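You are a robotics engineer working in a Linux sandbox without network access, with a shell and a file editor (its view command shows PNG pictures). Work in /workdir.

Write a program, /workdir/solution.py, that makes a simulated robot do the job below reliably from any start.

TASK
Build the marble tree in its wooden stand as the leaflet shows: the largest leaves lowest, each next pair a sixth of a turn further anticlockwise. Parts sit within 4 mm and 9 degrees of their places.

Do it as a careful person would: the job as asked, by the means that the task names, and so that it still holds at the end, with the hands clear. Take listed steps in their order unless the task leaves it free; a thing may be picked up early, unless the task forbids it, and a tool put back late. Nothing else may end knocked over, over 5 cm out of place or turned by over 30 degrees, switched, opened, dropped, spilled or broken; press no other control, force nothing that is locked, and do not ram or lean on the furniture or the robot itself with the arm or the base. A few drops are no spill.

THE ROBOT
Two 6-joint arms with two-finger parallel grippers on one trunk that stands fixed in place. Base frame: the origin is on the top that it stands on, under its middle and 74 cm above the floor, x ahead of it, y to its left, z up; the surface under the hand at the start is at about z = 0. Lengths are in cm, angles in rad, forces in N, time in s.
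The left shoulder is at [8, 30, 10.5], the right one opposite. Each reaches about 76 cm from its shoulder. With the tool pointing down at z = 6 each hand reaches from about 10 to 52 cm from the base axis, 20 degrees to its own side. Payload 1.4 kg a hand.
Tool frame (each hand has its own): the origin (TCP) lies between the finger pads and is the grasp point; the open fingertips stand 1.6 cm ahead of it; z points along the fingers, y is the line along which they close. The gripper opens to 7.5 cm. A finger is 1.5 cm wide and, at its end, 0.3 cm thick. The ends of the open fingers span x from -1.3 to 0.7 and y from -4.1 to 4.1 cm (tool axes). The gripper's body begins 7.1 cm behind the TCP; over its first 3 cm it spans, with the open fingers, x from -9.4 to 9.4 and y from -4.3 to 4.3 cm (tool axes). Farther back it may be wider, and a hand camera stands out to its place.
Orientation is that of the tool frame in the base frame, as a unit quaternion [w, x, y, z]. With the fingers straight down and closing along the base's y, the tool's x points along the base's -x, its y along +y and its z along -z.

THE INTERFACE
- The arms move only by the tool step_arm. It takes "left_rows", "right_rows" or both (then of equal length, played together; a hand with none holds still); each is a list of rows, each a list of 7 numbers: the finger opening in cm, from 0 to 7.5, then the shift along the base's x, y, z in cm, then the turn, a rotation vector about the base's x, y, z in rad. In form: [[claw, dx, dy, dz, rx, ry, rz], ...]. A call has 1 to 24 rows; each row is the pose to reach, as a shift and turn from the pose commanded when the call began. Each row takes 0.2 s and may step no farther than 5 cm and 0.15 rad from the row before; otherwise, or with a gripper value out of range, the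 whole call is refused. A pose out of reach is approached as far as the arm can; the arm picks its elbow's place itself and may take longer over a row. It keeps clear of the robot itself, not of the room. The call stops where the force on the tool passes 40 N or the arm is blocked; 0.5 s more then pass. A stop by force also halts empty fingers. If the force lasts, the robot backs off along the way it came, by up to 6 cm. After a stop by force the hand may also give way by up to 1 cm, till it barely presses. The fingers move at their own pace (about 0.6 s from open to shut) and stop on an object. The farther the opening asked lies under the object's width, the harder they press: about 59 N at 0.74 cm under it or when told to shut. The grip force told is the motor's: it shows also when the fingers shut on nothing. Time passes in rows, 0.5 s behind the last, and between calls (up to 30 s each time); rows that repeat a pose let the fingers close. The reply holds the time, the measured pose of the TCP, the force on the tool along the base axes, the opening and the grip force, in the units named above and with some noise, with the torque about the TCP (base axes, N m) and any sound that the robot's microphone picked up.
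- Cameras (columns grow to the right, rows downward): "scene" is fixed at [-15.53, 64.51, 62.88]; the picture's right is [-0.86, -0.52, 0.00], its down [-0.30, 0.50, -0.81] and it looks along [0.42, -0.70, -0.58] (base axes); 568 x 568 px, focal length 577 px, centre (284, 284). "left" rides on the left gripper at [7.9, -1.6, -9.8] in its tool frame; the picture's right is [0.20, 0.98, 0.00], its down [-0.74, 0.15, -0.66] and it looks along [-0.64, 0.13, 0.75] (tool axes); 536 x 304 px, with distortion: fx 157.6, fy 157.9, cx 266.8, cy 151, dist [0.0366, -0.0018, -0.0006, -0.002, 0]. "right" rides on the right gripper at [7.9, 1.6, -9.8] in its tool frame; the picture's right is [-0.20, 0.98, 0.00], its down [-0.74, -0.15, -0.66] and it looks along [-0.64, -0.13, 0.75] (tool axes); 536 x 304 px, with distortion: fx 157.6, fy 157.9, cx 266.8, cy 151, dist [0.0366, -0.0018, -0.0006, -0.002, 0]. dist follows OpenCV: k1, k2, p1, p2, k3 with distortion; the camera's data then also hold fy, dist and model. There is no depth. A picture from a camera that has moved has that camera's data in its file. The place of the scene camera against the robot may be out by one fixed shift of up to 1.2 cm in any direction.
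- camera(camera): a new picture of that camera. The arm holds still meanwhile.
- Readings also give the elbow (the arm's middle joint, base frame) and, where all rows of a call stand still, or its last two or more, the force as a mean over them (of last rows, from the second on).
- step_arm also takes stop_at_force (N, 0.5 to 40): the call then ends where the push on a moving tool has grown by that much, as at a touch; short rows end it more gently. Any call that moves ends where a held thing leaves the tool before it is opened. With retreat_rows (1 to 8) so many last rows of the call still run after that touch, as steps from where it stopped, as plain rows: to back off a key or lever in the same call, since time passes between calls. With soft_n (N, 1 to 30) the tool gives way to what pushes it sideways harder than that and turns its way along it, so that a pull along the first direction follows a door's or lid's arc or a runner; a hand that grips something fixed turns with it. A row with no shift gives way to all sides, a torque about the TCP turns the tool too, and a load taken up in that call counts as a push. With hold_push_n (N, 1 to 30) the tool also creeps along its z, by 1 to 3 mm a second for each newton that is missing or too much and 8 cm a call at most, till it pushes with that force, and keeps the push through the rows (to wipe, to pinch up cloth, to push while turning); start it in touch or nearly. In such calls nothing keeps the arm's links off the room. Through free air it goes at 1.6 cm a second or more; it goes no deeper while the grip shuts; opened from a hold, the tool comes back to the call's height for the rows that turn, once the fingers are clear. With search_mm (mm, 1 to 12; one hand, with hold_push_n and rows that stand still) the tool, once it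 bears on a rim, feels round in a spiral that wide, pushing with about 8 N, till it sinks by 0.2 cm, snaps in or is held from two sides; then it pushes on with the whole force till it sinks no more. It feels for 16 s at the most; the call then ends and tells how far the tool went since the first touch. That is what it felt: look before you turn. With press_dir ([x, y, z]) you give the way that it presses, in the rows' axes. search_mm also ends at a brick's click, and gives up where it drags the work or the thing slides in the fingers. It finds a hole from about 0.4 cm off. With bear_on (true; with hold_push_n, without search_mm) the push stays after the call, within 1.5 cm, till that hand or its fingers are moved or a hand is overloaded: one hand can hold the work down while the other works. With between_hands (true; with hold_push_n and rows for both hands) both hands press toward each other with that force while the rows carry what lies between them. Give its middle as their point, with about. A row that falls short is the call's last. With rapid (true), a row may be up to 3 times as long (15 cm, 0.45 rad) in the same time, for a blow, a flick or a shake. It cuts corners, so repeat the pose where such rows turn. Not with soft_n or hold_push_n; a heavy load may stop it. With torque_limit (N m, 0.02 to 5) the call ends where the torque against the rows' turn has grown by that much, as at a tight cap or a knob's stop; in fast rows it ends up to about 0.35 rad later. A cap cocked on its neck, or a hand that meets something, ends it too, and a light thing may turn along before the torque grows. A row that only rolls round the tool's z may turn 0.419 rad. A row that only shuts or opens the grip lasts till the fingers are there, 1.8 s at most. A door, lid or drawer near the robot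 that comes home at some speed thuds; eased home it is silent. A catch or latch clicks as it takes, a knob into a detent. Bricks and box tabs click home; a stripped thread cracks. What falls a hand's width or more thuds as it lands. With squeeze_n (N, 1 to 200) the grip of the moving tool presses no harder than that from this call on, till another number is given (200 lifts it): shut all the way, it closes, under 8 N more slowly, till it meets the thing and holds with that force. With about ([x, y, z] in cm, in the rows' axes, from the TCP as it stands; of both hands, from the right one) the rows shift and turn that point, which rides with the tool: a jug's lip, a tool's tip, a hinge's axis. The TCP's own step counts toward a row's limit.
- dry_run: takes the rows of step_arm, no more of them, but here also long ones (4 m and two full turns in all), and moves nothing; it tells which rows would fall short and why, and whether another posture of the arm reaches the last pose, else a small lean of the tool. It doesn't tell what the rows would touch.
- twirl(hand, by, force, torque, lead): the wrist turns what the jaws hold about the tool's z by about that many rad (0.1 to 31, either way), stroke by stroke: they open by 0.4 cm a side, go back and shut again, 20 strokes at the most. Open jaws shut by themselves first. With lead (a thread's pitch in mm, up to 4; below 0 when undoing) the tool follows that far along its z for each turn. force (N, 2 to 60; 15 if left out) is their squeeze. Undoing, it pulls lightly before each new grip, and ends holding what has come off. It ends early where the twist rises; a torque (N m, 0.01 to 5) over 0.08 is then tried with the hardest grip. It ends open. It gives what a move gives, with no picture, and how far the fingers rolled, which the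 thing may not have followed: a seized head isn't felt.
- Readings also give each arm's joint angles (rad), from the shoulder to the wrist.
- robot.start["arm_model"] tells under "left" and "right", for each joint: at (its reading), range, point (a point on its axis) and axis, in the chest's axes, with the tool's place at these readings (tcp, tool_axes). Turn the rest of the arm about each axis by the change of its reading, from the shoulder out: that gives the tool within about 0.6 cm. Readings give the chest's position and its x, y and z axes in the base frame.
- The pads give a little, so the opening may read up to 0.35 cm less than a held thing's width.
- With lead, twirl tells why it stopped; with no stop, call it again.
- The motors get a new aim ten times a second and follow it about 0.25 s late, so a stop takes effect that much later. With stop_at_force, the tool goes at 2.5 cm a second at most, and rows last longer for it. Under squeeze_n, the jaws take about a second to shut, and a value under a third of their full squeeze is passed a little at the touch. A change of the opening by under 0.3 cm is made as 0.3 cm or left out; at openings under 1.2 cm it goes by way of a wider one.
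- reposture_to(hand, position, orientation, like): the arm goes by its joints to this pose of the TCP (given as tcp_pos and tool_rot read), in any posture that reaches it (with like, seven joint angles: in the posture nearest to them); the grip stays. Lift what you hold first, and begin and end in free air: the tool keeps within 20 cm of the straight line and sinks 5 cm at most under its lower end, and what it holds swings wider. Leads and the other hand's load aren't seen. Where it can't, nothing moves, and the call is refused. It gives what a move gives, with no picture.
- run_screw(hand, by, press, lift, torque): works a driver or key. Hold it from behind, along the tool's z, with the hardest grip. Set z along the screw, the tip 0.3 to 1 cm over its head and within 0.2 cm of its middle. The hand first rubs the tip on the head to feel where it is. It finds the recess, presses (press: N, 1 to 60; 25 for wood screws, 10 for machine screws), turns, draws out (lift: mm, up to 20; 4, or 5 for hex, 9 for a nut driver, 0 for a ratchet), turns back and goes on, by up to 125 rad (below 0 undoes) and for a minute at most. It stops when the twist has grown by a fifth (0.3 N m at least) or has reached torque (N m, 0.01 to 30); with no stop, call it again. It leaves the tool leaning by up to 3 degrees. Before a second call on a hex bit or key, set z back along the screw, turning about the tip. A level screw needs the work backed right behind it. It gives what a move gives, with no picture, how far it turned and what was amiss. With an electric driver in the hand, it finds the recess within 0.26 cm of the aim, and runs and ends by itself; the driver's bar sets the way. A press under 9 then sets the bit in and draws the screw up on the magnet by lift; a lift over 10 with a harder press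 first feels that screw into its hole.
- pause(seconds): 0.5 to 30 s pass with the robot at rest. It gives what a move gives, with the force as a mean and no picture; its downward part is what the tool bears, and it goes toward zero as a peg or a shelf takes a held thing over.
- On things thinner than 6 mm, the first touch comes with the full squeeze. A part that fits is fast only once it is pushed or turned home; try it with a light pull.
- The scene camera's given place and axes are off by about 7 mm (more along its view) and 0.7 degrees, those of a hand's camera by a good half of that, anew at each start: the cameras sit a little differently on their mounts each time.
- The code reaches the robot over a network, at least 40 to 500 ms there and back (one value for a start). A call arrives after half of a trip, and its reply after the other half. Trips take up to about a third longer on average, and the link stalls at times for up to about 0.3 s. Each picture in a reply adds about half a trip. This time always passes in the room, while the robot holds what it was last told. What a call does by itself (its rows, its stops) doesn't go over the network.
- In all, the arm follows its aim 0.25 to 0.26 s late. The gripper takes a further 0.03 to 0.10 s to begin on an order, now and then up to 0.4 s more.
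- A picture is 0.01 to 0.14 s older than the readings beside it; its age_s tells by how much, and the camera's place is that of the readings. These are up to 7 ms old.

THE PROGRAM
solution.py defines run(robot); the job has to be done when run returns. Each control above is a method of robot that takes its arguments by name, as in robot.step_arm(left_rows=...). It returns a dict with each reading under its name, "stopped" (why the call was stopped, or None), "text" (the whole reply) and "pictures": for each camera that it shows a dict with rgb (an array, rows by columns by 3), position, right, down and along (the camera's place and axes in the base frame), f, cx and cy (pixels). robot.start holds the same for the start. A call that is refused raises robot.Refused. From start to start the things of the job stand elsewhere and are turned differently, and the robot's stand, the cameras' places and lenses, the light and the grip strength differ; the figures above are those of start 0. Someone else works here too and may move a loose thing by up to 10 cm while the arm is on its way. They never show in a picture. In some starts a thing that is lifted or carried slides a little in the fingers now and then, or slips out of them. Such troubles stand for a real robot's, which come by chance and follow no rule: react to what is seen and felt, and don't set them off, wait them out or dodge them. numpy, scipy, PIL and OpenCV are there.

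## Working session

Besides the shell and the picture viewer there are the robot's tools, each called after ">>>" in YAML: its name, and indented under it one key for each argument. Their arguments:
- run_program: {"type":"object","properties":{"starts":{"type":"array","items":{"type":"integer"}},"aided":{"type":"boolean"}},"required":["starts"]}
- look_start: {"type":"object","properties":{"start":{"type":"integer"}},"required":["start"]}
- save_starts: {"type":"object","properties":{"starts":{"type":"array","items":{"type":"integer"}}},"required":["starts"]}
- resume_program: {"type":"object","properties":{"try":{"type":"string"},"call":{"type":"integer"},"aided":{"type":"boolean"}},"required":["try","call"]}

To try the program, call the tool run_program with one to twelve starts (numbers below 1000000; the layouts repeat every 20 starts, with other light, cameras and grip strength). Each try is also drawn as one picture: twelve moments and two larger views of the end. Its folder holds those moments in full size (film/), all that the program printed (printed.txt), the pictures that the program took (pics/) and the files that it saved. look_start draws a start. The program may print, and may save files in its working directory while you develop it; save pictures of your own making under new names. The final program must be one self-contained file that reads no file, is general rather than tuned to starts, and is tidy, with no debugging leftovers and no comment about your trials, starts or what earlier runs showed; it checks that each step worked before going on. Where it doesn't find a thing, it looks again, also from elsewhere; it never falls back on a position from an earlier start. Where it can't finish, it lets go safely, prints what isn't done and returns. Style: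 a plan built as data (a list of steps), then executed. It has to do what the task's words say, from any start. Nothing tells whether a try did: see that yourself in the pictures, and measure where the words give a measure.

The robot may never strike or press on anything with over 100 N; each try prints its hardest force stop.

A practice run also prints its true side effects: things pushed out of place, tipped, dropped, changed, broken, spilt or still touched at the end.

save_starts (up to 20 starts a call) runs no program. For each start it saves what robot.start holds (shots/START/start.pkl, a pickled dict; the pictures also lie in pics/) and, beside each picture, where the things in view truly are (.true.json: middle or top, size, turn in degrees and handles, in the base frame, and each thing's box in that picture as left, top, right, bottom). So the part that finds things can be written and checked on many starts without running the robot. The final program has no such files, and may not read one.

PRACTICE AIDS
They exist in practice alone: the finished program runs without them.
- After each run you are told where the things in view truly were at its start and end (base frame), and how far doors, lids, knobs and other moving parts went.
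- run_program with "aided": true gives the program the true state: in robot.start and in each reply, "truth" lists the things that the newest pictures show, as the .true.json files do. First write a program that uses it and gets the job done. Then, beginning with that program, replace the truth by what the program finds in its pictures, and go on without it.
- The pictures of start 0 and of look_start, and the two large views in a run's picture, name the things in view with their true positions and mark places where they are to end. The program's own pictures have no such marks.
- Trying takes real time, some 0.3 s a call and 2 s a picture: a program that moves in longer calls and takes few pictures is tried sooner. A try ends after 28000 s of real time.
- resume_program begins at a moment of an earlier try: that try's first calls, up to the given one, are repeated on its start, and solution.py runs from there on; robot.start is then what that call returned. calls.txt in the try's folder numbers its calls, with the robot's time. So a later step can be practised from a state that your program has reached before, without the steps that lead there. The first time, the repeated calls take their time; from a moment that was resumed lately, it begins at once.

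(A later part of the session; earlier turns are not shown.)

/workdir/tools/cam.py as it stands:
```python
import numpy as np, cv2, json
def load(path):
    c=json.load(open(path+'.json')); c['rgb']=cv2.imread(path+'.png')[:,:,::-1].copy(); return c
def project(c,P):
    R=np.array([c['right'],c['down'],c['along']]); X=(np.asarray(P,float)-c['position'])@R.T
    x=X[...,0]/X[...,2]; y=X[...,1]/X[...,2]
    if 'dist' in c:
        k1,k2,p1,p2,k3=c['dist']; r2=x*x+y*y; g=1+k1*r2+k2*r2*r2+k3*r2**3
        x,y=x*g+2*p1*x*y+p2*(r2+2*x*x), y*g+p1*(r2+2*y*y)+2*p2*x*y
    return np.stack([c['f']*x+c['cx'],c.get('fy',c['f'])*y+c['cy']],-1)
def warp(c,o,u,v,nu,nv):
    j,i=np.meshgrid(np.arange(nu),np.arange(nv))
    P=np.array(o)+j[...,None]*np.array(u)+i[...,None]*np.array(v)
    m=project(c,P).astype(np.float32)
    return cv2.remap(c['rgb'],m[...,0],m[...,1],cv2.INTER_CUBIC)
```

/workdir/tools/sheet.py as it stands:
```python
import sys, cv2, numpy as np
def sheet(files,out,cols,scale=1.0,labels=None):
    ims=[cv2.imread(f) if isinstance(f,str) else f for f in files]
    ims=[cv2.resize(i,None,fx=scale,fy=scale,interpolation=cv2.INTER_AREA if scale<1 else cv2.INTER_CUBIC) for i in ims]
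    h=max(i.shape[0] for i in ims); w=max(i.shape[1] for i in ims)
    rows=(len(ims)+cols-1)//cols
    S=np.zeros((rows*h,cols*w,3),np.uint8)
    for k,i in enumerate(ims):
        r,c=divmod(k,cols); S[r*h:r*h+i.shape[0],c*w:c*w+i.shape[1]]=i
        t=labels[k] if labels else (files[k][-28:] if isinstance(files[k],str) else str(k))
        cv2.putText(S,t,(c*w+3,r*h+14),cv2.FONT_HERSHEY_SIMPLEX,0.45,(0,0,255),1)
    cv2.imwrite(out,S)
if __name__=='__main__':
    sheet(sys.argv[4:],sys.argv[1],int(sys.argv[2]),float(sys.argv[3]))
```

>>> run_program:
  starts: [12]
  aided: true

```text
start 12: the program ran to its end; ended at 101 s after 108 calls; force stops 0; side effects: none; picture: runs/006_start12/film.png
truly, at the start (base frame, cm): tree stand middle [32.0, -9.6, 1.4], turned -179.0 degrees; trunk piece middle [27.2, -30.0, 2.3], turned -88.0 degrees; purple leaf pair middle [29.4, 13.5, 1.0], turned -101.0 degrees; trunk piece middle [26.8, -36.1, 2.3], turned -107.0 degrees; blue leaf pair middle [23.6, 27.3, 1.0], turned -94.0 degrees; trunk piece middle [26.5, -42.3, 2.3], turned -71.0 degrees; green leaf pair middle [38.9, 25.6, 1.0], turned -103.0 degrees; trunk piece middle [33.3, -30.3, 2.3], turned -84.0 degrees; yellow leaf pair middle [36.7, 10.6, 1.0], turned -92.0 degrees; trunk piece middle [33.0, -36.5, 2.3], turned -99.0 degrees; orange leaf pair middle [21.4, 12.2, 1.0], turned -105.0 degrees; trunk piece middle [32.7, -42.7, 2.3], turned -76.0 degrees; red leaf pair middle [31.6, 28.5, 1.0], turned -90.0 degrees; pink bud middle [39.2, -36.8, 2.5], turned -83.0 degrees; trunk tray middle [33.0, -36.5, 0.5], turned -93.0 degrees; marble tree leaflet middle [57.3, -23.9, 13.3], turned -92.0 degrees
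truly, at the end (base frame, cm): tree stand middle [32.0, -9.6, 1.4], turned -179.0 degrees; trunk piece middle [27.2, -30.0, 2.3], turned -88.0 degrees; purple leaf pair middle [29.4, 13.5, 1.0], turned -101.0 degrees; trunk piece middle [26.8, -36.1, 2.3], turned -107.0 degrees; blue leaf pair middle [23.6, 27.3, 1.0], turned -94.0 degrees; trunk piece middle [26.5, -42.3, 2.3], turned -71.0 degrees; green leaf pair middle [38.9, 25.6, 1.0], turned -103.0 degrees; trunk piece middle [38.3, -31.3, 2.3], turned -84.0 degrees; yellow leaf pair middle [36.7, 10.6, 1.0], turned -92.0 degrees; trunk piece middle [33.0, -36.5, 2.3], turned -99.0 degrees; orange leaf pair middle [21.4, 12.2, 1.0], turned -105.0 degrees; trunk piece middle [32.7, -42.7, 2.3], turned -76.0 degrees; red leaf pair middle [31.6, 28.5, 1.0], turned -90.0 degrees; pink bud middle [39.2, -36.8, 2.5], turned -83.0 degrees; leaf tray middle [30.3, 19.5, 0.5], turned -98.0 degrees; trunk tray middle [33.0, -36.5, 0.5], turned -93.0 degrees
  0.2 ] [ 0.2 -0.5  0. ] F [-1.2, -0.3, 0.5] q [-0.003, 0.148, 0.0, 1.876, 1.108, 1.567, -0.003]
right at [ 36.67 -35.58   7.04] err [0.67 0.42 0.04] [ 0.  -0.8 -0.2] F [-1.5, -0.1, -0.3] q [-0.159, 0.321, 0.0, 1.667, 1.14, 1.569, -0.155]
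right at [ 27.97 -30.17   6.82] err [-0.03 -0.17 -0.18] [ 0.1  1.4 -0.2] F [0.1, 0.3, 1.2] q [-0.009, -0.422, 0.0, 2.395, 0.744, 1.569, -0.005]
right at [ 29.98 -36.     6.93] err [-0.02  0.   -0.07] [ 0.1 -1.1  0.2] F [-1.9, 1.7, -1.1] q [-0.349, -0.264, 0.0, 2.285, 0.796, 1.232, -0.796]
right at [ 30.09 -36.36   6.93] err [ 0.09 -0.36 -0.07] [ 0.4 -0.2  0.2] F [-1.2, -1.2, -0.5] q [-0.227, -0.312, 0.0, 2.328, 0.689, 1.681, 0.246]
right at [ 39.72 -36.84   6.99] err [-0.28 -0.04 -0.01] [-0.5  0.  -1. ] F [-1.5, 0.2, -0.9] q [-0.215, 0.059, 0.0, 2.005, 0.634, 1.492, -0.182]
right at [ 39.45 -36.51   8.02] err [0.45 0.29 0.02] [-0.2  0.9  0.8] F [2.2, -0.2, -0.2] q [-0.253, -0.173, 0.0, 2.29, 0.305, 1.395, -0.201]
right at [ 35.7  -37.88   7.96] err [-0.3   0.12 -0.04] [ 0.5 -0.4  0.1] F [-0.9, 0.5, 0.1] q [-0.45, 0.042, 0.0, 1.988, 0.958, 0.974, -1.302]
right at [ 30.19 -20.26  11.84] err [ 0.19 -0.26 -0.16] [ 0.4 -0.3  0.2] F [-2.3, -0.2, -0.8] q [0.391, -0.152, 0.0, 1.983, 1.026, 1.679, 0.372]
right at [32.09 -9.89 10.32] err [ 0.09 -0.29  0.32] [-0.3 -0.7 -0.8] F [-1.2, -0.9, -0.6] q [0.665, 0.386, 0.0, 1.449, 1.3, 1.583, -0.021]
right at [34.88 -7.18  5.35] err [-0.18 -0.16  0.35] [-0.4  0.4  0.1] F [-1.8, -1.1, -0.2] q [0.674, 0.578, 0.0, 1.363, 1.21, 1.573, -0.028]
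right at [32.05 -9.04  5.5 ] err [ 0.05  0.56 -0.5 ] [-0.4  0.6  0.7] F [1.2, 0.3, 0.3] q [0.674, 0.047, 0.0, 2.077, 0.581, 1.553, -0.033]
right at [33.   -9.49  7.03] err [ 0.02 -0.09  0.03] [-0.2 -0.3  0.4] F [0.3, 0.0, -0.3] q [0.798, -0.155, 0.0, 2.34, 0.248, 1.986, 0.433]
right at [31.9  -8.55  6.98] err [-0.27  0.06 -0.02] [ 1.  -0.  -0.6] F [-0.9, -0.9, -0.8] q [0.475, -0.086, 0.0, 2.262, 0.391, 0.953, -0.728]
right at [32.22 -9.85 15.97] err [ 0.22 -0.25 -0.03] [0.2 0.4 0.4] F [-1.2, -1.3, -1.8] q [0.646, -0.016, 0.0, 1.721, 0.99, 1.538, -0.052]
right at [32.34 -9.3   9.21] err [0.34 0.3  0.81] [ 0.2 -0.2 -0. ] F [0.7, 0.3, 0.8] q [0.661, 0.0, 0.0, 1.977, 0.707, 1.555, -0.033]
left at [35.27  3.24  9.61] err [ 0.45 -0.16  0.18] [ 0.  -0.7 -0.2] F [-0.6, 0.5, 0.3] q [0.771, 0.358, 0.0, 1.506, 1.011, 1.819, 0.733]
left at [39.75  1.2   9.46] err [ 0.09 -0.08  0.03] [-0.1 -0.4  0.1] F [-0.7, 1.5, -1.2] q [0.719, 0.518, 0.0, 1.286, 0.997, 1.681, 0.3]
```

```bash
cd /workdir; python - <<'E'
import sys,glob,pickle; sys.path.insert(0,'tools')
from cam import *
from sheet import sheet
L=pickle.load(open('runs/006_start12/log.pkl','rb'))
print([(i,l[0]) for i,l in enumerate(L)])
ims=[];lab=[]
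for i in (0,1,2,3,12,13,14,15):
    tag,c,r,last=L[i]; p=r['pictures'][c]
    t=[t for t in last['truth'] if t['name'].startswith(tag)][0]
    a=np.radians(t['yaw']); u=np.array([np.cos(a),np.sin(a),0])*0.025; v=np.array([np.sin(a),-np.cos(a),0])*0.025
    o=np.array(t['centre'])-u*400-v*150
    ims.append(warp(p,o,u,v,800,300)[:,:,::-1].copy()); lab.append(f'{i}')
sheet(ims,'view/a.png',2,1,lab)
ims=[L[i][2]['pictures'][L[i][1]]['rgb'][:,:,::-1].copy() for i in (40,43,47,49,44,48)]
sheet(ims,'view/b.png',3,1)
E
```

```text
[(0, 'purple'), (1, 'purple'), (2, 'purple'), (3, 'purple'), (4, 'yellow'), (5, 'yellow'), (6, 'yellow'), (7, 'yellow'), (8, 'green'), (9, 'green'), (10, 'green'), (11, 'green'), (12, 'red'), (13, 'red'), (14, 'red'), (15, 'red'), (16, 'blue'), (17, 'blue'), (18, 'blue'), (19, 'blue'), (20, 'orange'), (21, 'orange'), (22, 'orange'), (23, 'orange'), (24, 'trunks'), (25, 'trunks'), (26, 'trunks'), (27, 'trunks'), (28, 'trunks'), (29, 'trunks'), (30, 'trunks'), (31, 'trunks'), (32, 'trunks'), (33, 'stand'), (34, 'stand'), (35, 'stand'), (36, 'stand'), (37, 'stand'), (38, 'stand'), (39, 'stand'), (40, 'fingers'), (41, 'fingers7.5'), (42, 'own7.5'), (43, 'fingers4'), (44, 'own4'), (45, 'fingers2'), (46, 'own2'), (47, 'fingers0'), (48, 'own0'), (49, 'fingers'), (50, 'fingers7.5'), (51, 'fingers4'), (52, 'fingers2'), (53, 'fingers0')]
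```

View /workdir/view/a.png

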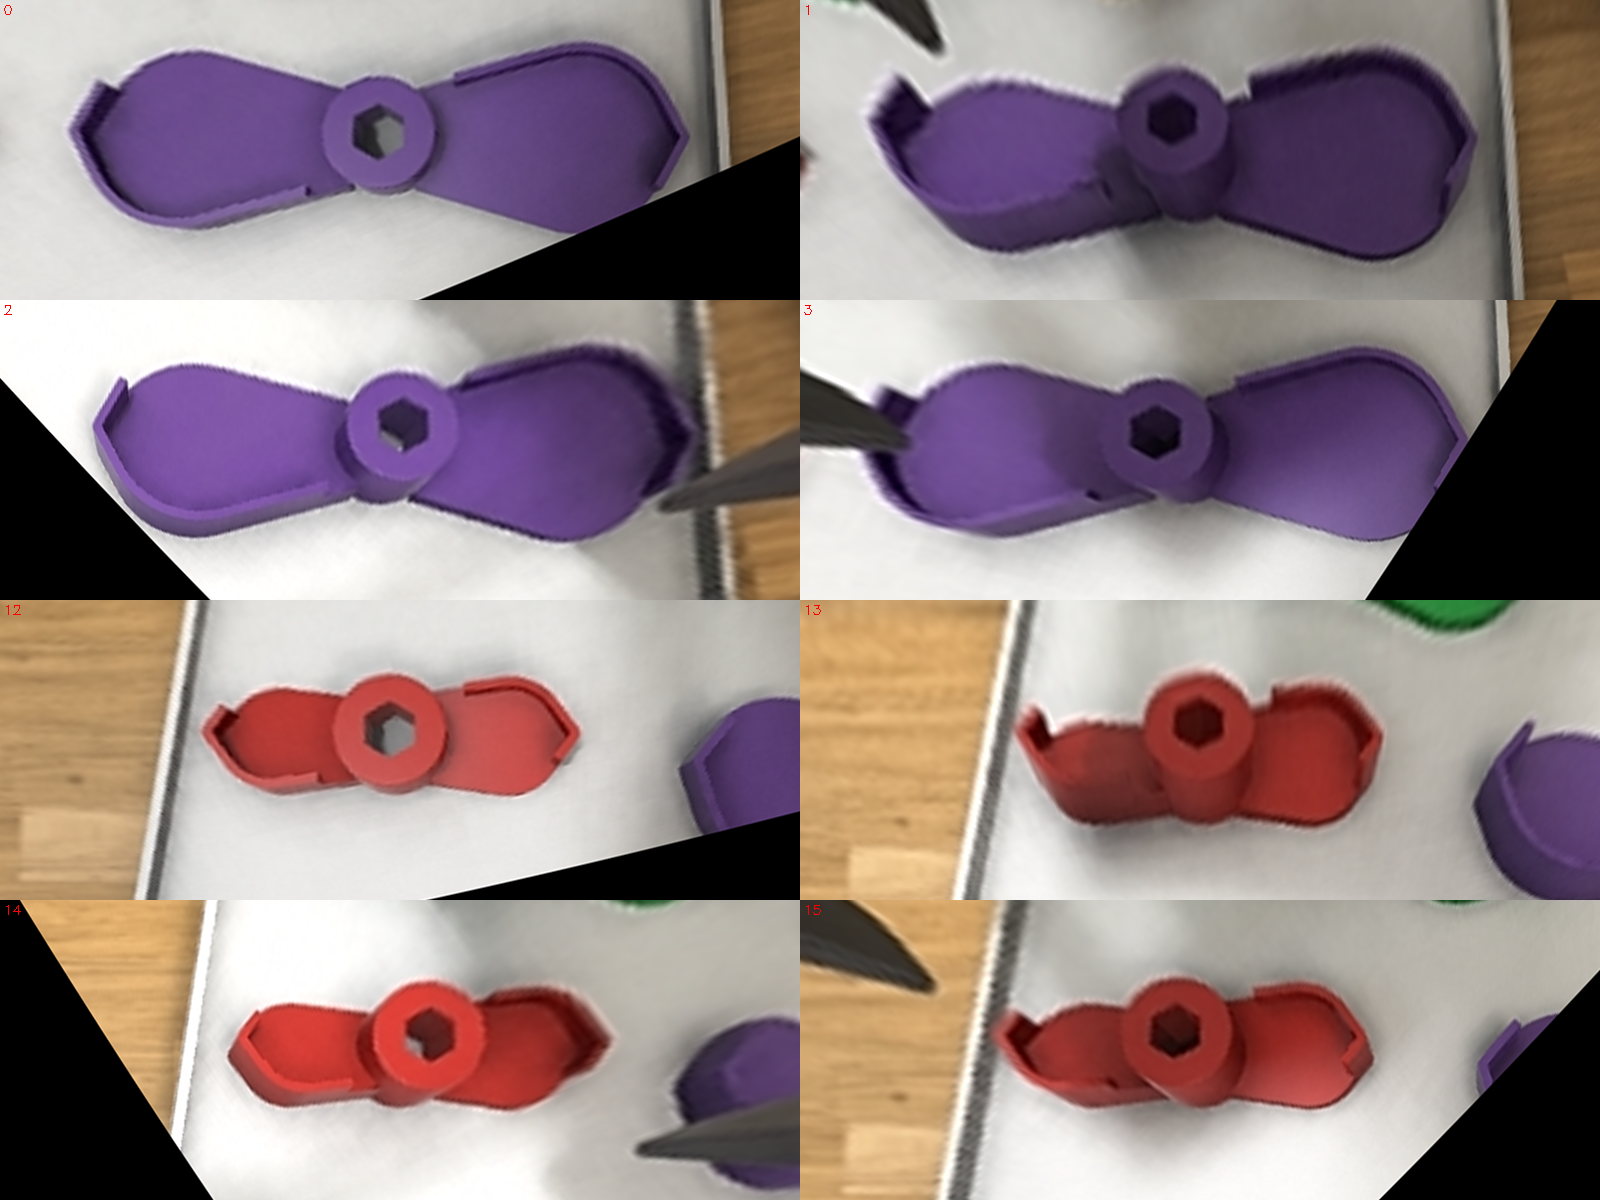

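View /workdir/view/b.png

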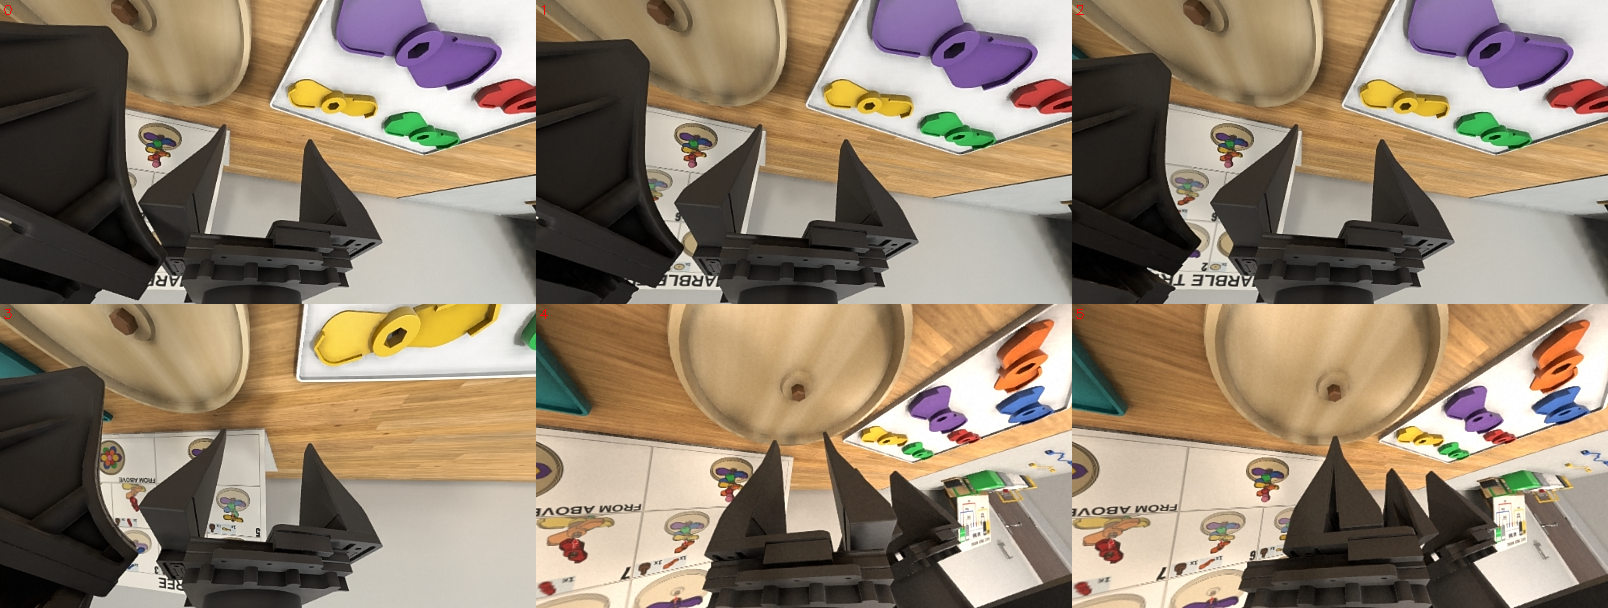

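```bash
cd /workdir
cat > tools/vis0.py <<'E'
import numpy as np, cv2
from scipy.spatial.transform import Rotation as Rot
def rot(v): return cv2.Rodrigues(np.asarray(v,float))[0]
def rotvec(R): return Rot.from_matrix(R).as_rotvec()
def pose(R,p):
    T=np.eye(4); T[:3,:3]=R; T[:3,3]=p; return T
def unit(v): return v/np.maximum(np.linalg.norm(v,axis=-1,keepdims=True),1e-12)
def ring(r,n,phase=0.):
    a=phase+np.arange(n)*2*np.pi/n; return np.c_[np.cos(a),np.sin(a)]*r
def hexagon(f): return ring(f/np.sqrt(3),6,np.pi/6)
SHARP,SMOOTH,INNER=0,1,2
class Shape:
    def __init__(s): s.rows=[]; s.hulls=[]
    def line(s,a,b,n1,n2,kind,n,tag):
        for t in (np.arange(n)+.5)/n: s.rows.append(np.r_[a+t*(b-a),unit(b-a),n1,n2,kind,np.linalg.norm(b-a)/n,tag])
    def loft(s,rings,smooth=True,solid=True,caps=(True,True),nr=1,nv=4,tag=0,skip=()):
        V=[np.c_[p,np.full(len(p),z)] for p,z in rings]
        N=[unit(np.cross(np.roll(a,-1,0)-a,b-a)) for a,b in zip(V,V[1:])]
        m=len(V[0]); up=np.tile([0,0,1.],(m,1))
        F=[-up]+N+[up]
        for k,v in enumerate(V):
            if (k==0 and not caps[0]) or (k==len(V)-1 and not caps[1]) or k in skip: continue
            for i in range(m):
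                a,b=v[i],v[(i+1)%m]
                kind=SHARP if np.cross(F[k][i],F[k+1][i])@(b-a)<0 else INNER
                s.line(a,b,F[k][i],F[k+1][i],kind,nr,tag)
        for k,n in enumerate(N):
            if abs(rings[k][1]-rings[k+1][1])<1e-6: continue
            for i in range(m): s.line(V[k][i],V[k+1][i],n[i-1],n[i],SMOOTH if smooth else SHARP,nv if abs(rings[k][1]-rings[k+1][1])>.3 else 1,tag)
        if solid:
            P=[np.c_[n,(n*v).sum(1)] for n,v in zip(N,V)]+[[[0,0,-1,-rings[0][1]],[0,0,1,rings[-1][1]]]]
            s.hulls.append(np.vstack(P))
        return s
    def done(s):
        r=np.array(s.rows); s.p,s.t,s.n1,s.n2,s.kind,s.len,s.tag=r[:,:3],r[:,3:6],r[:,6:9],r[:,9:12],r[:,12],r[:,13],r[:,14]; return s
def prism_hull(poly,z0,z1):
    d=np.roll(poly,-1,0)-poly; n=unit(np.c_[d[:,1],-d[:,0],0*d[:,0]])
    return np.vstack([np.c_[n,(n[:,:2]*poly).sum(1)],[[0,0,-1,-z0],[0,0,1,z1]]])
def blocked(hulls,eye,P,margin=0.02):
    out=np.zeros(len(P),bool); D=P-eye
    for H in hulls:
        num=H[:,3]-margin-H[:,:3]@eye; den=D@H[:,:3].T
        t=num/np.where(np.abs(den)<1e-9,1e-9,den)
        out|=np.where(den<0,t,0).max(1)<np.where(den>=0,t,1).min(1).clip(max=1)
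    return out
class View:
    def __init__(s,p):
        s.rgb=p['rgb']; s.img=cv2.GaussianBlur(p['rgb'].astype(np.float32),(0,0),0.6)
        s.f=np.array([p['f'],p.get('fy',p['f'])]); s.c=np.array([p['cx'],p['cy']]); s.dist=np.array(p.get('dist',np.zeros(5)),float)
        s.told=pose(Rot.from_matrix(np.array([p['right'],p['down'],p['along']]).T).as_matrix(),p['position']); s.T=s.told.copy()
    def project(s,P):
        X=(P-s.T[:3,3])@s.T[:3,:3]; z=np.maximum(X[...,2],1e-3); x=X[...,0]/z; y=X[...,1]/z
        k1,k2,p1,p2,k3=s.dist; r2=np.minimum(x*x+y*y,6); g=1+r2*(k1+r2*(k2+r2*k3))
        return np.stack([x*g+2*p1*x*y+p2*(r2+2*x*x),y*g+p1*(r2+2*y*y)+2*p2*x*y],-1)*s.f+s.c
    def sample(s,uv,img=None):
        uv=uv.astype(np.float32); sh=uv.shape[:-1]; uv=uv.reshape(sh[0],-1,2)
        o=cv2.remap(s.img if img is None else img,uv,None,cv2.INTER_LINEAR,borderMode=cv2.BORDER_REPLICATE)
        return o.reshape(*sh,-1)
def app(T,P): return P@T[:3,:3].T+T[:3,3]
def visible(view,shape,T,others=()):
    eye=app(np.linalg.inv(T),view.T[:3,3]); d=unit(eye-shape.p)
    a=(d*shape.n1).sum(1); b=(d*shape.n2).sum(1)
    sil=(a>0)!=(b>0)
    ok=np.where(shape.kind==SHARP,(a>0)|(b>0),np.where(shape.kind==SMOOTH,sil,(a>0)&(b>0)))
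    i=np.flatnonzero(ok); i=i[~blocked(shape.hulls,eye,shape.p[i])]
    P=app(T,shape.p[i])
    for sh,To in others:
        Ti=np.linalg.inv(To); k=~blocked(sh.hulls,app(Ti,view.T[:3,3]),app(Ti,P)); i,P=i[k],P[k]
    uv=view.project(P); h,w=view.rgb.shape[:2]
    k=(uv[:,0]>3)&(uv[:,0]<w-4)&(uv[:,1]>3)&(uv[:,1]<h-4); i,P,uv=i[k],P[k],uv[k]
    t=(view.project(P+0.01*shape.t[i]@T[:3,:3].T)-uv)/0.01; L=np.linalg.norm(t,axis=1)*shape.len[i]; t=unit(t)
    n=np.c_[t[:,1],-t[:,0]]
    out=(view.project(P+0.01*(shape.n1[i]+shape.n2[i])@T[:3,:3].T)-uv)
    n*=np.where((out*n).sum(1)<0,-1,1)[:,None]
    return i,uv,n,L,sil[i]
def match(view,uv,n,reach):
    s=np.arange(-reach-1,reach+1.01,0.5)
    t=np.c_[-n[:,1],n[:,0]]
    C=sum(view.sample(uv[:,None]+s[None,:,None]*n[:,None]+k*t[:,None]) for k in(-.7,0,.7))/3
    g=np.linalg.norm(C[:,2:]-C[:,:-2],axis=2); s=s[1:-1]
    peak=(g[:,1:-1]>=g[:,:-2])&(g[:,1:-1]>g[:,2:])
    sc=np.where(peak,np.sqrt(g[:,1:-1])*np.exp(-0.5*(s[1:-1]/(0.7*reach))**2),0)
    k=sc.argmax(1)+1; r=np.arange(len(k))
    a,b,c=g[r,k-1],g[r,k],g[r,k+1]
    off=s[k]+0.25*(a-c)/np.minimum(a-2*b+c,-1e-6)
    w=np.where(sc.max(1)>0,b**2/(b**2+12**2),0)
    return np.where(w>0,off,0),w
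E
cat > tools/shapes0.py <<'E'
from vis0 import *
def trunk(P):
    s=Shape(); r,h,f,H,c,cz=[P[k] for k in('tr','th','tf','tH','tc','tcz')]
    s.loft([(ring(r,32),0),(ring(r,32),h)],nv=5)
    s.loft([(hexagon(f),h),(hexagon(f),H-cz),(hexagon(f-2*c),H)],smooth=False,nr=3,nv=8,tag=1)
    return s.done()
def stand(P):
    s=Shape()
    R,Ri,hr,hf,rb,hb,f,H,c,cz=[P[k] for k in('sR','sRi','shr','shf','srb','shb','tf','sH','tc','tcz')]
    s.loft([(ring(R,96),0),(ring(R,96),hr),(ring(Ri,96),hr),(ring(Ri,96),hf)],solid=False,nv=3)
    s.loft([(ring(rb,32),hf),(ring(rb,32),hb)],nv=2,tag=2)
    s.loft([(hexagon(f),hb),(hexagon(f),H-cz),(hexagon(f-2*c),H)],smooth=False,nr=3,nv=5,tag=1)
    return s.done()
def bud(P):
    s=Shape()
    pr=[(P['br0'],0),(P['br0'],P['bz1'])]
    s.loft([(ring(r,32),z) for r,z in pr],nv=5)
    pr=[(P['br0'],P['bz1']),(P['br2'],P['bz2']),(P['br3'],P['bz3']),(P['br4'],P['bz4']),(0.03,4.1)]
    s.loft([(ring(r,32),z) for r,z in pr],nv=3,caps=(False,False))
    s.done(); s.kind[(s.p[:,2]>P['bz1']+.01)]=SMOOTH
    return s
U=np.array([0,.25,.45,.56,.67,.78,.89,1])
def leaf(P,k):
    s=Shape(); L=P['L0']-k*0.6; r=P['lr']; h=1.2; tp=P['ltp']; hr=P['lhr']
    s.loft([(ring(r,32),0),(ring(r,32),h)],nv=4)
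    hx=hexagon(P['lf'])
    for i in range(6):
        a,b=np.r_[hx[i],h],np.r_[hx[(i+1)%6],h]; s.line(a,b,np.array([0,0,1.]),-unit(np.r_[(a+b)[:2],0]),SHARP,4,1)
    x=0.9+U*(L-0.9); w=np.array([P[f'w{j}']*(1-k/5)+P[f'v{j}']*k/5 for j in range(7)]+[0])
    up=np.array([0,0,1.])
    for sg in (1,-1):
        lo=np.c_[x,-w]*sg; hi=np.c_[x,w][::-1]*sg
        poly=np.vstack([lo,hi[1:]])
        s.hulls.append(prism_hull(poly,0,tp))
        for i in range(len(poly)-1):
            a,b=poly[i],poly[i+1]; n=np.r_[unit(np.array([b[1]-a[1],a[0]-b[0]])),0]
            rim=i>=6
            if rim:
                o=n[:2]*P['lo']; a2,b2=a+o,b+o
                if i==len(poly)-2: b2=a2+(b2-a2)*np.clip((abs(a2[0])-P['lx'])/abs(b2[0]-a2[0]),0.01,1)
                th=-n[:2]*P['lt']
                s.hulls.append(prism_hull(np.array([a2,b2,b2+th,a2+th]),0,hr))
                s.line(np.r_[a2,hr],np.r_[b2,hr],up,n,SHARP,4,3); s.line(np.r_[a2,0],np.r_[b2,0],-up,n,SHARP,4,3)
                s.line(np.r_[a2+th,hr],np.r_[b2+th,hr],up,-n,SHARP,4,4)
            else:
                s.line(np.r_[a,tp],np.r_[b,tp],up,n,SMOOTH,4,2); s.line(np.r_[a,0],np.r_[b,0],-up,n,SMOOTH,4,2)
    return s.done()
P0=dict(tr=1.4,th=1.5,tf=1.2,tH=3.7,tc=0.1,tcz=0.15,sR=9.5,sRi=8.9,shr=2.0,shf=0.8,srb=1.6,shb=1.5,sH=2.7,
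 br0=1.4,bz1=1.5,br2=1.65,bz2=2.2,br3=1.5,bz3=2.9,br4=0.8,bz4=3.5,L0=7.65,lr=1.4,ltp=0.25,lhr=1.1,lf=1.28,lo=0.03,lt=0.2,lx=1.95)
for j,(a,b) in enumerate(zip([1.1,1.7,2.15,2.3,2.2,1.8,1.05],[1.1,1.2,1.33,1.38,1.3,1.05,0.62])): P0[f'w{j}']=a; P0[f'v{j}']=b
E
cat > tools/fitshape.py <<'E'
import sys,pickle,json; sys.path.insert(0,'tools')
from shapes0 import *
import os
COL=['purple','blue','green','yellow','orange','red']
def build(P,kind):
    return leaf(P,COL.index(kind)) if kind in COL else dict(trunk=trunk,stand=stand,bud=bud)[kind](P)
def things(truth):
    out=[]
    for t in truth:
        n=t['name']; kind={'trunk piece':'trunk','tree stand':'stand','pink bud':'bud'}.get(n,n.split()[0] if 'pair' in n else None)
        if kind: out.append((kind,pose(rot([0,0,np.radians(t['yaw'])]),[*t['centre'][:2],t['foot_top_z'][0]])))
    return out
def nudge(T,d,c): 
    R=rot(d[3:]); return pose(R@T[:3,:3],R@(T[:3,3]-c)+c+d[:3])
def shift_search(v,E,rad=14):
    uv=np.vstack([e[1] for e in E]); n=np.vstack([e[2] for e in E]); L=np.concatenate([np.minimum(e[3],3) for e in E])
    g=np.arange(-rad,rad+1); S=np.stack(np.meshgrid(g,g),-1).reshape(-1,2)
    q=uv[:,None]+S[None]
    G=np.linalg.norm(v.sample(q+n[:,None])-v.sample(q-n[:,None]),axis=2); G=G/(G+40)
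    return S[(G*L[:,None]).sum(0).argmax()]
def draw(v,E,c,half=60,z=5):
    x0,y0=int(c[0]-half),int(c[1]-half*0.6)
    M=np.array([[z,0,-x0*z],[0,z,-y0*z]],float)
    im=cv2.warpAffine(v.rgb[:,:,::-1],M,(2*half*z,int(1.2*half*z)),flags=cv2.INTER_CUBIC)
    for e in E:
        for p in e[1]: cv2.circle(im,tuple(np.round((p-[x0,y0])*z).astype(int)),1,(255,255,0) ,-1)
    return im
def run(items,P,free,iters=(5,4,3,3,2,2,2,1.5,1.5,1.5),maxd=24):
    # items: (view, [(kind,T)], main index)
    for v,B,m in items:
        sh={k:build(P,k) for k,_ in B}
        for it in range(2):
            E=[visible(v,sh[k],T) for k,T in B[m:m+1]]
            s=shift_search(v,E); c=app(B[m][1],np.zeros(3)); X=(c-v.T[:3,3])@v.T[:3,:3]
            v.T[:3,3]-=v.T[:3,:3]@np.r_[s/v.f*X[2],0]
        v.acc=np.zeros(6)
    for it,reach in enumerate(iters):
        kinds={k for _,B,_ in items for k,_ in B}
        sh={k:build(P,k) for k in kinds}
        fr=free if it>=3 else []
        dsh={(k,f):(build({**P,f:P[f]+1e-3},k).p-sh[k].p)/1e-3 for k in kinds for f in fr}
        nv=len(items); N=6*nv+len(fr); H=np.zeros((N,N)); g=np.zeros(N); tot=[]
        for a,(v,B,m) in enumerate(items):
            c=B[m][1][:3,3]; v.E=[]
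            for j,(k,T) in enumerate(B):
                if np.linalg.norm(T[:3,3]-v.T[:3,3])>maxd and j!=m: continue
                i,uv,n,L,sil=visible(v,sh[k],T,[(sh[k2],T2) for j2,(k2,T2) in enumerate(B) if j2!=j and k2 in('trunk','bud')])
                if len(i)<3: continue
                v.E.append((i,uv,n,L))
                off,w=match(v,uv,n,reach)
                C=v.sample(uv[:,None]+n[:,None]*np.array([-2,2])[None,:,None]); w=w*~((C.max(2)-C.min(2)<14)&(C.max(2)<90)).any(1)
                W=app(T,sh[k].p[i]); G=np.stack([((v.project(W+1e-3*e)-uv)*n).sum(1)/1e-3 for e in np.eye(3)],1)
                J=np.zeros((len(i),N)); J[:,6*a:6*a+6]=-np.c_[G,np.cross(W-c,G)]
                for q,f in enumerate(fr): J[:,6*nv+q]=((dsh[k,f][i]@T[:3,:3].T)*G).sum(1)
                sg=max(0.35,reach/4); w=w*np.minimum(L,3)/(1+(off/sg)**2)*(1 if j==m else 0.4)
                H+=J.T@(J*w[:,None]); g+=J.T@(w*off); tot.append(np.abs(off[w>0.05]))
            pr=np.r_[[1/1.**2]*3,[1/0.06**2]*3]; H[6*a:6*a+6,6*a:6*a+6]+=np.diag(pr); g[6*a:6*a+6]-=pr*v.acc
        H[6*nv:,6*nv:]+=np.eye(len(fr))*300
        d=np.linalg.solve(H,g)
        for a,(v,B,m) in enumerate(items): v.T=nudge(v.T,d[6*a:6*a+6],B[m][1][:3,3]); v.acc+=d[6*a:6*a+6]
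        for q,f in enumerate(fr): P[f]+=d[6*nv+q]
    print('median resid',np.median(np.concatenate(tot)),{f:round(float(P[f]),3) for f in free})
    for v,B,m in items:
        c=B[m][1][:3,3]; D=v.T@np.linalg.inv(v.told); print('   err',np.round(app(D,c)-c,2),np.round(np.degrees(rotvec(D[:3,:3])),1))
if __name__=='__main__':
    from sheet import sheet
    L=pickle.load(open('runs/006_start12/log.pkl','rb'))
    P=dict(P0); 
    if os.path.exists('P.json'): P.update(json.load(open('P.json')))
    what=sys.argv[1]; items=[]
    idx=dict(leaf=range(24),trunk=range(24,30),bud=range(30,33),stand=range(33,40))[what]
    for i in idx:
        tag,c,r,last=L[i]; v=View(r['pictures'][c]); B=things(r['truth'])
        if what=='leaf': B=[b for b in B if b[0] in COL]; m=[b[0] for b in B].index(tag)
        elif what=='stand': B=[(b[0],b[1]@pose(rot([0,0,np.pi/2]),[0,0,0])) for b in B if b[0]=='stand']; m=0
        else:
            B=[b for b in B if b[0] in('trunk','bud')]
            m=int(np.argmin([np.linalg.norm(v.project(T[:3,3])-[266,70])+(1e3 if k!=what else 0) for k,T in B]))
        items.append((v,B,m))
    free=dict(leaf=['L0','lr','ltp','lhr','lf','lo','lt']+[f'{a}{j}' for a in 'wv' for j in range(7)],trunk=['tr','th','tf','tc','tcz'],bud=['br0','bz1','br2','br3','br4','bz2'],stand=['sRi','shr','shf','srb','shb','sR'])[what]
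    run(items,P,free)
    if len(sys.argv)>2: json.dump(P,open('P.json','w'))
    sel=items[:4]+items[12:14] if what=='leaf' else items[:6]
    half=dict(leaf=100,trunk=50,bud=33,stand=130)[what]
    sheet([draw(v,v.E,v.project(B[m][1][:3,3]+[0,0,1]),half,dict(leaf=3,trunk=6,bud=8,stand=2)[what]) for v,B,m in sel],'view/a.png',3)
E
time python tools/fitshape.py leaf; cp view/a.png view/b.png; python tools/fitshape.py trunk
```

```text
median resid 0.40405580401420593 {'L0': 7.708, 'lr': 1.349, 'ltp': 0.228, 'lhr': 1.019, 'lf': 1.178, 'lo': -0.023, 'lt': 0.188, 'w0': 1.275, 'w1': 1.751, 'w2': 2.132, 'w3': 2.304, 'w4': 2.246, 'w5': 1.916, 'w6': 1.171, 'v0': 1.128, 'v1': 1.261, 'v2': 1.362, 'v3': 1.399, 'v4': 1.309, 'v5': 1.096, 'v6': 0.526}
   err [-0.34 -0.37 -0.06] [ 0.2 -2.4  0.5]
   err [-0.29 -0.46  0.19] [-0.9 -0.3 -0.4]
   err [-0.35 -0.14  0.14] [-0.9 -1.4  0.3]
   err [-0.12 -0.42 -0.15] [-0.2  0.4  0.1]
   err [-0.47 -0.51  0.01] [-0.  -2.1  0.2]
   err [-0.38 -0.43  0.2 ] [-1.2  0.2 -1.4]
   err [-0.43 -0.01  0.25] [-0.9 -1.6  0.4]
   err [-0.3  -0.62  0.03] [-0.5 -0.7  0.3]
   err [-0.35 -0.24 -0.04] [ 1.  -1.9  0.4]
   err [-0.11 -0.11  0.12] [-0.8 -1.5 -0.6]
   err [-0.25  0.41  0.26] [-0.1 -1.7  0.4]
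   err [-0.21 -0.41  0.07] [-1.7 -1.8 -0.5]
   err [-0.34 -0.2   0.09] [ 1.2 -2.9  0.4]
   err [-0.29 -0.04  0.29] [ 0.2 -0.2  0.6]
   err [-0.08  0.32  0.06] [ 0.2 -0.7 -0.8]
   err [-0.13 -0.22 -0.05] [ 1.3 -0.4  0.4]
   err [-0.31 -0.02 -0.14] [ 0.  -0.   0.9]
   err [-0.32 -0.07  0.18] [ 0.2 -1.7  0.7]
   err [-0.32 -0.07  0.18] [ 0.3 -1.9  0.8]
   err [-0.15 -0.27 -0.04] [ 1.2 -1.2  0.6]
   err [-0.41 -0.55 -0.01] [0.1 0.8 0.5]
   err [-0.85 -0.77  0.33] [-1.7 -0.9  0.1]
   err [-0.56 -0.15  0.25] [-1.  -2.4  0.6]
   err [-0.27 -0.69 -0.17] [-0.1 -2.7  0.6]
median resid 0.3400459736585617 {'tr': 1.392, 'th': 1.438, 'tf': 1.193, 'tc': 0.015, 'tcz': 0.066}
   err [-0.31  1.14 -0.14] [ 2.7  3.2 -1.5]
   err [-0.18  0.89  0.32] [ 2.1  2.5 -0.3]
   err [-0.03  1.17  0.16] [ 3.1  1.  -2.5]
   err [-0.39  0.8  -0.15] [2.4 3.1 0. ]
   err [-0.38  1.33  0.  ] [2.  1.3 0.4]
   err [ 0.21  1.1  -0.36] [ 3.8  0.9 -1.6]
real	0m14.670s
user	0m17.554s
sys	0m0.284s
```

View /workdir/view/b.png

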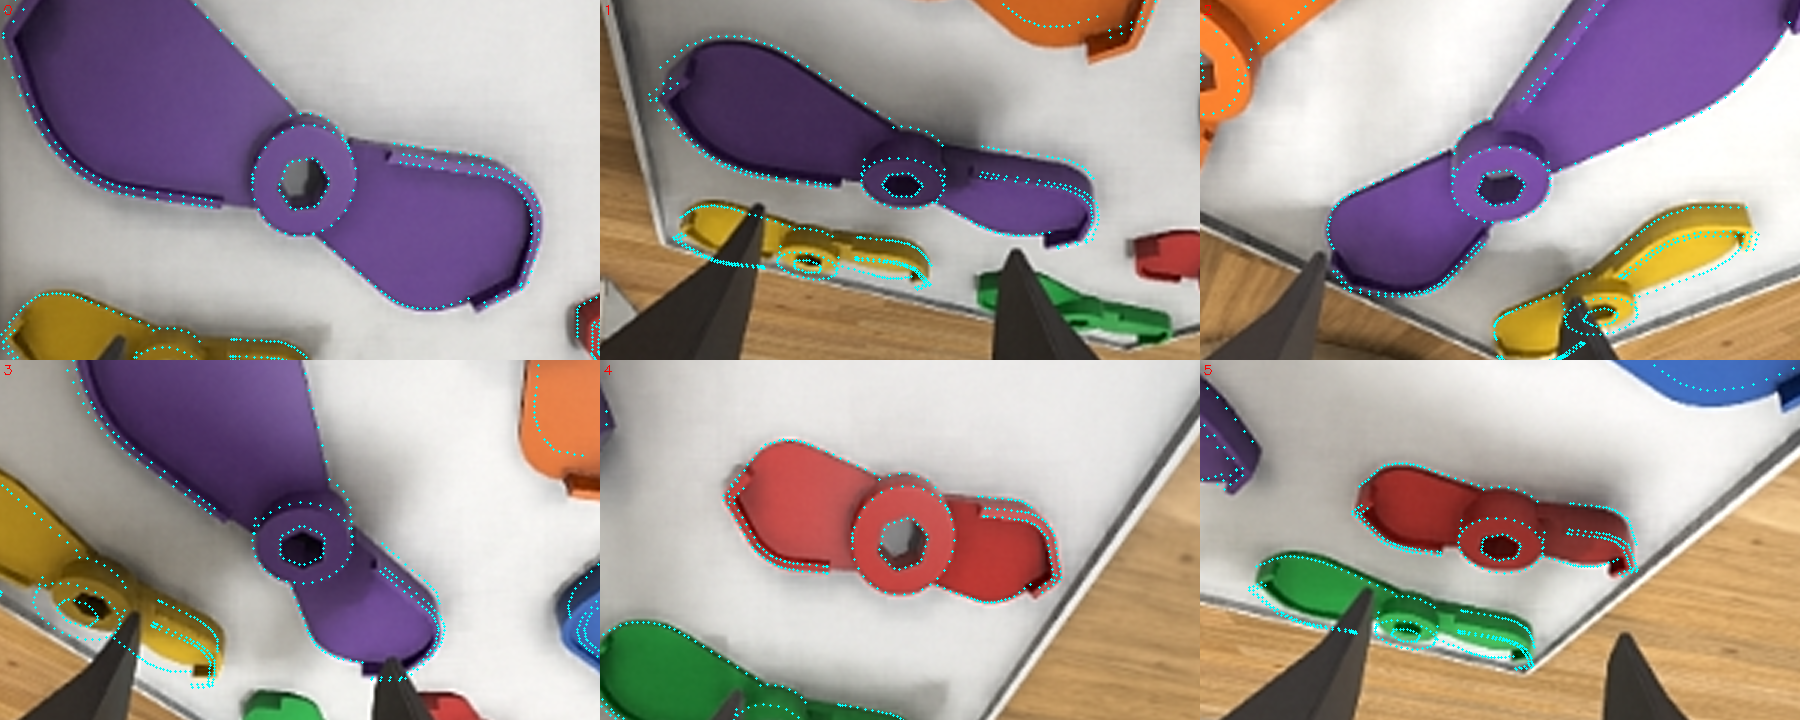

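View /workdir/view/a.png

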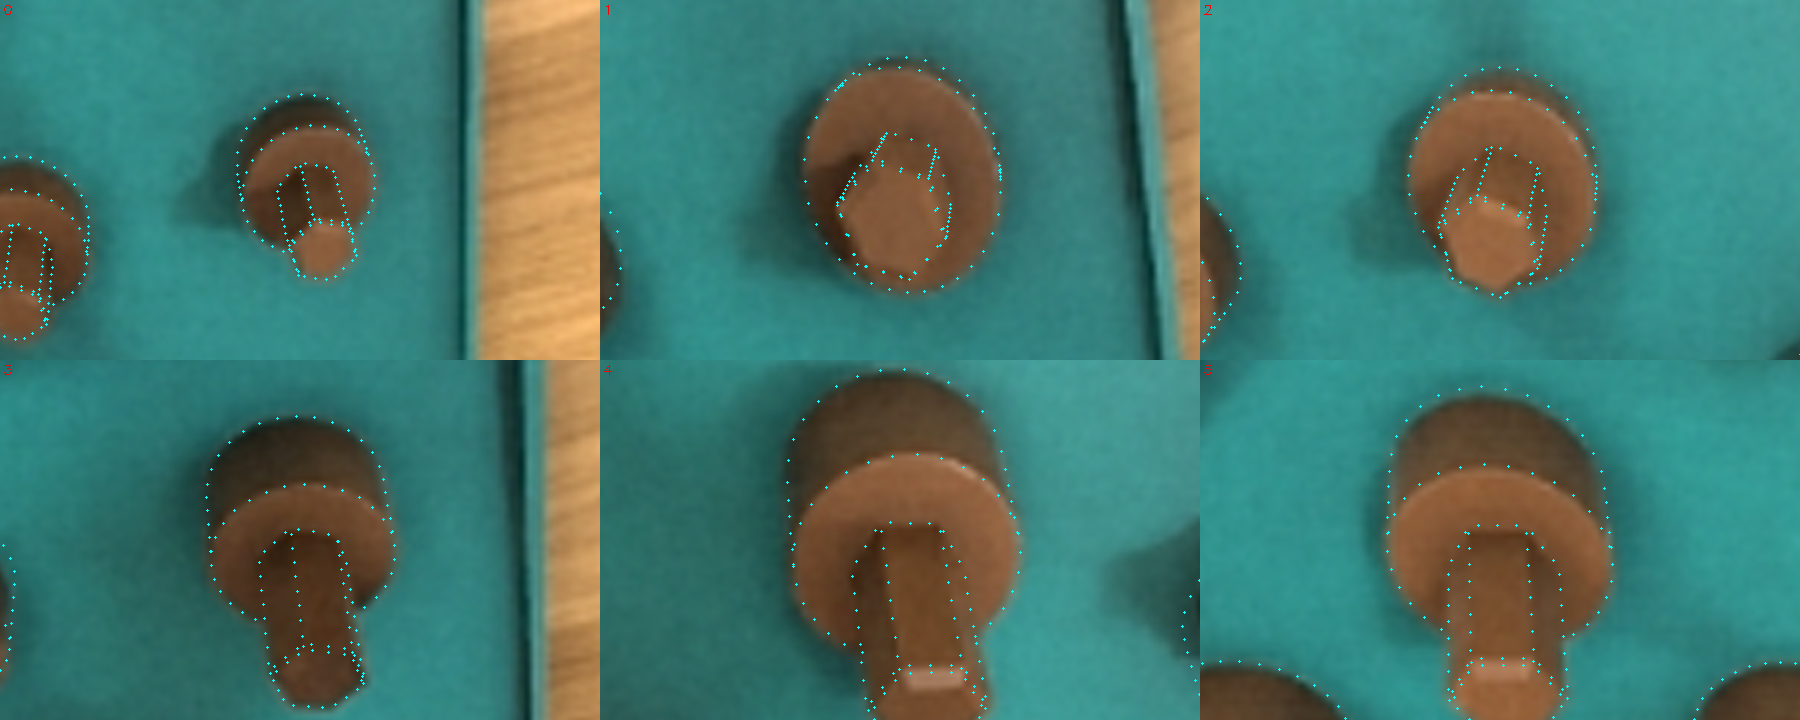

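```bash
cd /workdir; python - <<'E'
import re
s=open('tools/fitshape.py').read()
s=s.replace("N=6*nv+len(fr);","N=6*nv+len(fr)+5;")
s=s.replace("                sg=max(0.35","""                if INTR:
                    x=(uv-v.c)/v.f; r2=(x**2).sum(1)
                    J[:,-5]=x[:,0]*n[:,0]; J[:,-4]=x[:,1]*n[:,1]; J[:,-3:-1]=n; J[:,-1]=((x*n).sum(1)*r2)*v.f[0]*0.01
                sg=max(0.35""")
s=s.replace("H[6*nv:,6*nv:]+=np.eye(len(fr))*300","H[6*nv:,6*nv:]+=np.diag([300]*len(fr)+[.3]*5)")
s=s.replace("        for q,f in enumerate(fr): P[f]+=d[6*nv+q]","""        for q,f in enumerate(fr): P[f]+=d[6*nv+q]
        for v,B,m in items: v.f=v.f+d[-5:-3]; v.c=v.c+d[-3:-1]; v.dist[0]+=d[-1]*0.01""")
s=s.replace("    print('median resid'","    print(v.f,v.c,v.dist)\n    print('median resid'")
s=s.replace("iters=(5,4,3,3,2,2,2,1.5,1.5,1.5)","iters=(9,9,8,7,6,5,4,4,3,3,2,2,2,1.5,1.5,1.5)").replace("it>=3","it>=8").replace("(1 if j==m else 0.4)","1")
s=s.replace("import os","import os\nINTR=int(os.environ.get('INTR',0))")
open('tools/fitshape.py','w').write(s)
E
INTR=0 python tools/fitshape.py leaf | head -10;  INTR=1 python tools/fitshape.py leaf;  cp view/a.png view/b.png; INTR=1 python tools/fitshape.py trunk
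```

```text
[157.6 157.9] [266.8 151. ] [ 0.0366 -0.0018 -0.0006 -0.002   0.    ]
median resid 0.22960654646158218 {'L0': 7.746, 'lr': 1.385, 'ltp': 0.24, 'lhr': 1.001, 'lf': 1.216, 'lo': -0.032, 'lt': 0.216, 'w0': 1.317, 'w1': 1.802, 'w2': 2.182, 'w3': 2.373, 'w4': 2.352, 'w5': 2.081, 'w6': 1.402, 'v0': 1.157, 'v1': 1.289, 'v2': 1.389, 'v3': 1.43, 'v4': 1.348, 'v5': 1.12, 'v6': 0.606}
   err [-0.45 -0.43  0.26] [-0.6 -2.1  0.3]
   err [-0.53 -0.46  0.36] [-1.2 -2.1  0.1]
   err [-0.54  0.08  0.46] [-1.1 -2.1  0.1]
   err [-0.36 -0.68  0.04] [-0.6  0.4  0.7]
   err [-0.53 -0.55  0.2 ] [-0.4 -2.3  0. ]
   err [-0.71 -0.45  0.47] [-2.8  0.5 -2. ]
   err [-0.51  0.1   0.4 ] [-0.9 -2.4  0.4]
   err [-0.53 -0.93  0.37] [-0.5 -2.   0.1]
[150.88412763 151.68136695] [266.87625345 143.88656085] [ 0.04434836 -0.0018     -0.0006     -0.002       0.        ]
median resid 0.3189954608678818 {'L0': 7.719, 'lr': 1.383, 'ltp': 0.251, 'lhr': 1.011, 'lf': 1.202, 'lo': -0.033, 'lt': 0.196, 'w0': 1.313, 'w1': 1.792, 'w2': 2.181, 'w3': 2.362, 'w4': 2.327, 'w5': 2.055, 'w6': 1.361, 'v0': 1.156, 'v1': 1.288, 'v2': 1.377, 'v3': 1.409, 'v4': 1.35, 'v5': 1.127, 'v6': 0.58}
   err [-0.59 -0.49 -0.47] [-0.6  0.5  0.5]
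   err [-0.31 -0.53 -0.5 ] [-1.7  0.3 -0.3]
   err [-0.51 -0.   -0.31] [ 1.1 -0.7  0.1]
   err [-0.28 -0.69 -0.67] [-2.6  2.9  0.9]
   err [-0.62 -0.55 -0.63] [-0.5 -0.5  0.3]
   err [-0.43 -0.52 -0.43] [-1.6  2.  -0.2]
   err [-0.47  0.   -0.36] [ 0.6 -1.2  0.1]
   err [-0.41 -0.9  -0.43] [-2.4  0.2 -0.1]
   err [-0.49 -0.26 -0.68] [ 0.9 -0.7  0.6]
   err [ 0.13 -0.26 -0.77] [-2.6 -0.4 -1.9]
   err [-0.29  0.48 -0.32] [ 2.  -1.1  0.6]
   err [-0.35 -0.64 -0.33] [-2.  -0.7 -0.3]
   err [-0.52 -0.23 -0.55] [-0.9  0.1 -0.3]
   err [-0.28 -0.08 -0.35] [-0.8  0.4 -0.4]
   err [-0.26  0.55 -0.35] [ 2.2 -1.  -0. ]
   err [-0.13 -0.24 -0.8 ] [1.6 3.2 2.6]
   err [-0.51 -0.1  -0.55] [-0.8 -0.4  0.3]
   err [-0.34 -0.14 -0.48] [-0.7 -0.4  0.2]
   err [-0.33 -0.14 -0.48] [-0.7 -0.4  0.2]
   err [-0.24 -0.48 -0.45] [-0.5 -0.6  0.7]
   err [-0.54 -0.61 -0.59] [-0.9 -0.2  0.8]
   err [-0.6  -0.83 -0.56] [-1.8  0.4  0.5]
   err [-0.56 -0.19 -0.45] [ 1.  -1.   0.5]
   err [-0.48 -1.07 -0.49] [-3.  -0.6  0.1]
[157.41593605 152.97232673] [265.12361478 154.06552485] [ 0.04103302 -0.0018     -0.0006     -0.002       0.        ]
median resid 0.25398579239845276 {'tr': 1.389, 'th': 1.423, 'tf': 1.196, 'tc': -0.01, 'tcz': 0.027}
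   err [0.14 0.8  0.27] [ 2.3  1.2 -2.7]
   err [0.16 0.66 0.42] [ 2.   1.8 -3.2]
   err [0.27 0.91 0.38] [ 2.3  0.5 -2.7]
   err [ 0.12  0.57 -0.12] [ 3.1  1.6 -2.4]
   err [0.08 1.32 0.16] [ 3.4  1.  -2.6]
   err [ 0.25  0.86 -0.04] [ 3.3  0.7 -2.2]
```

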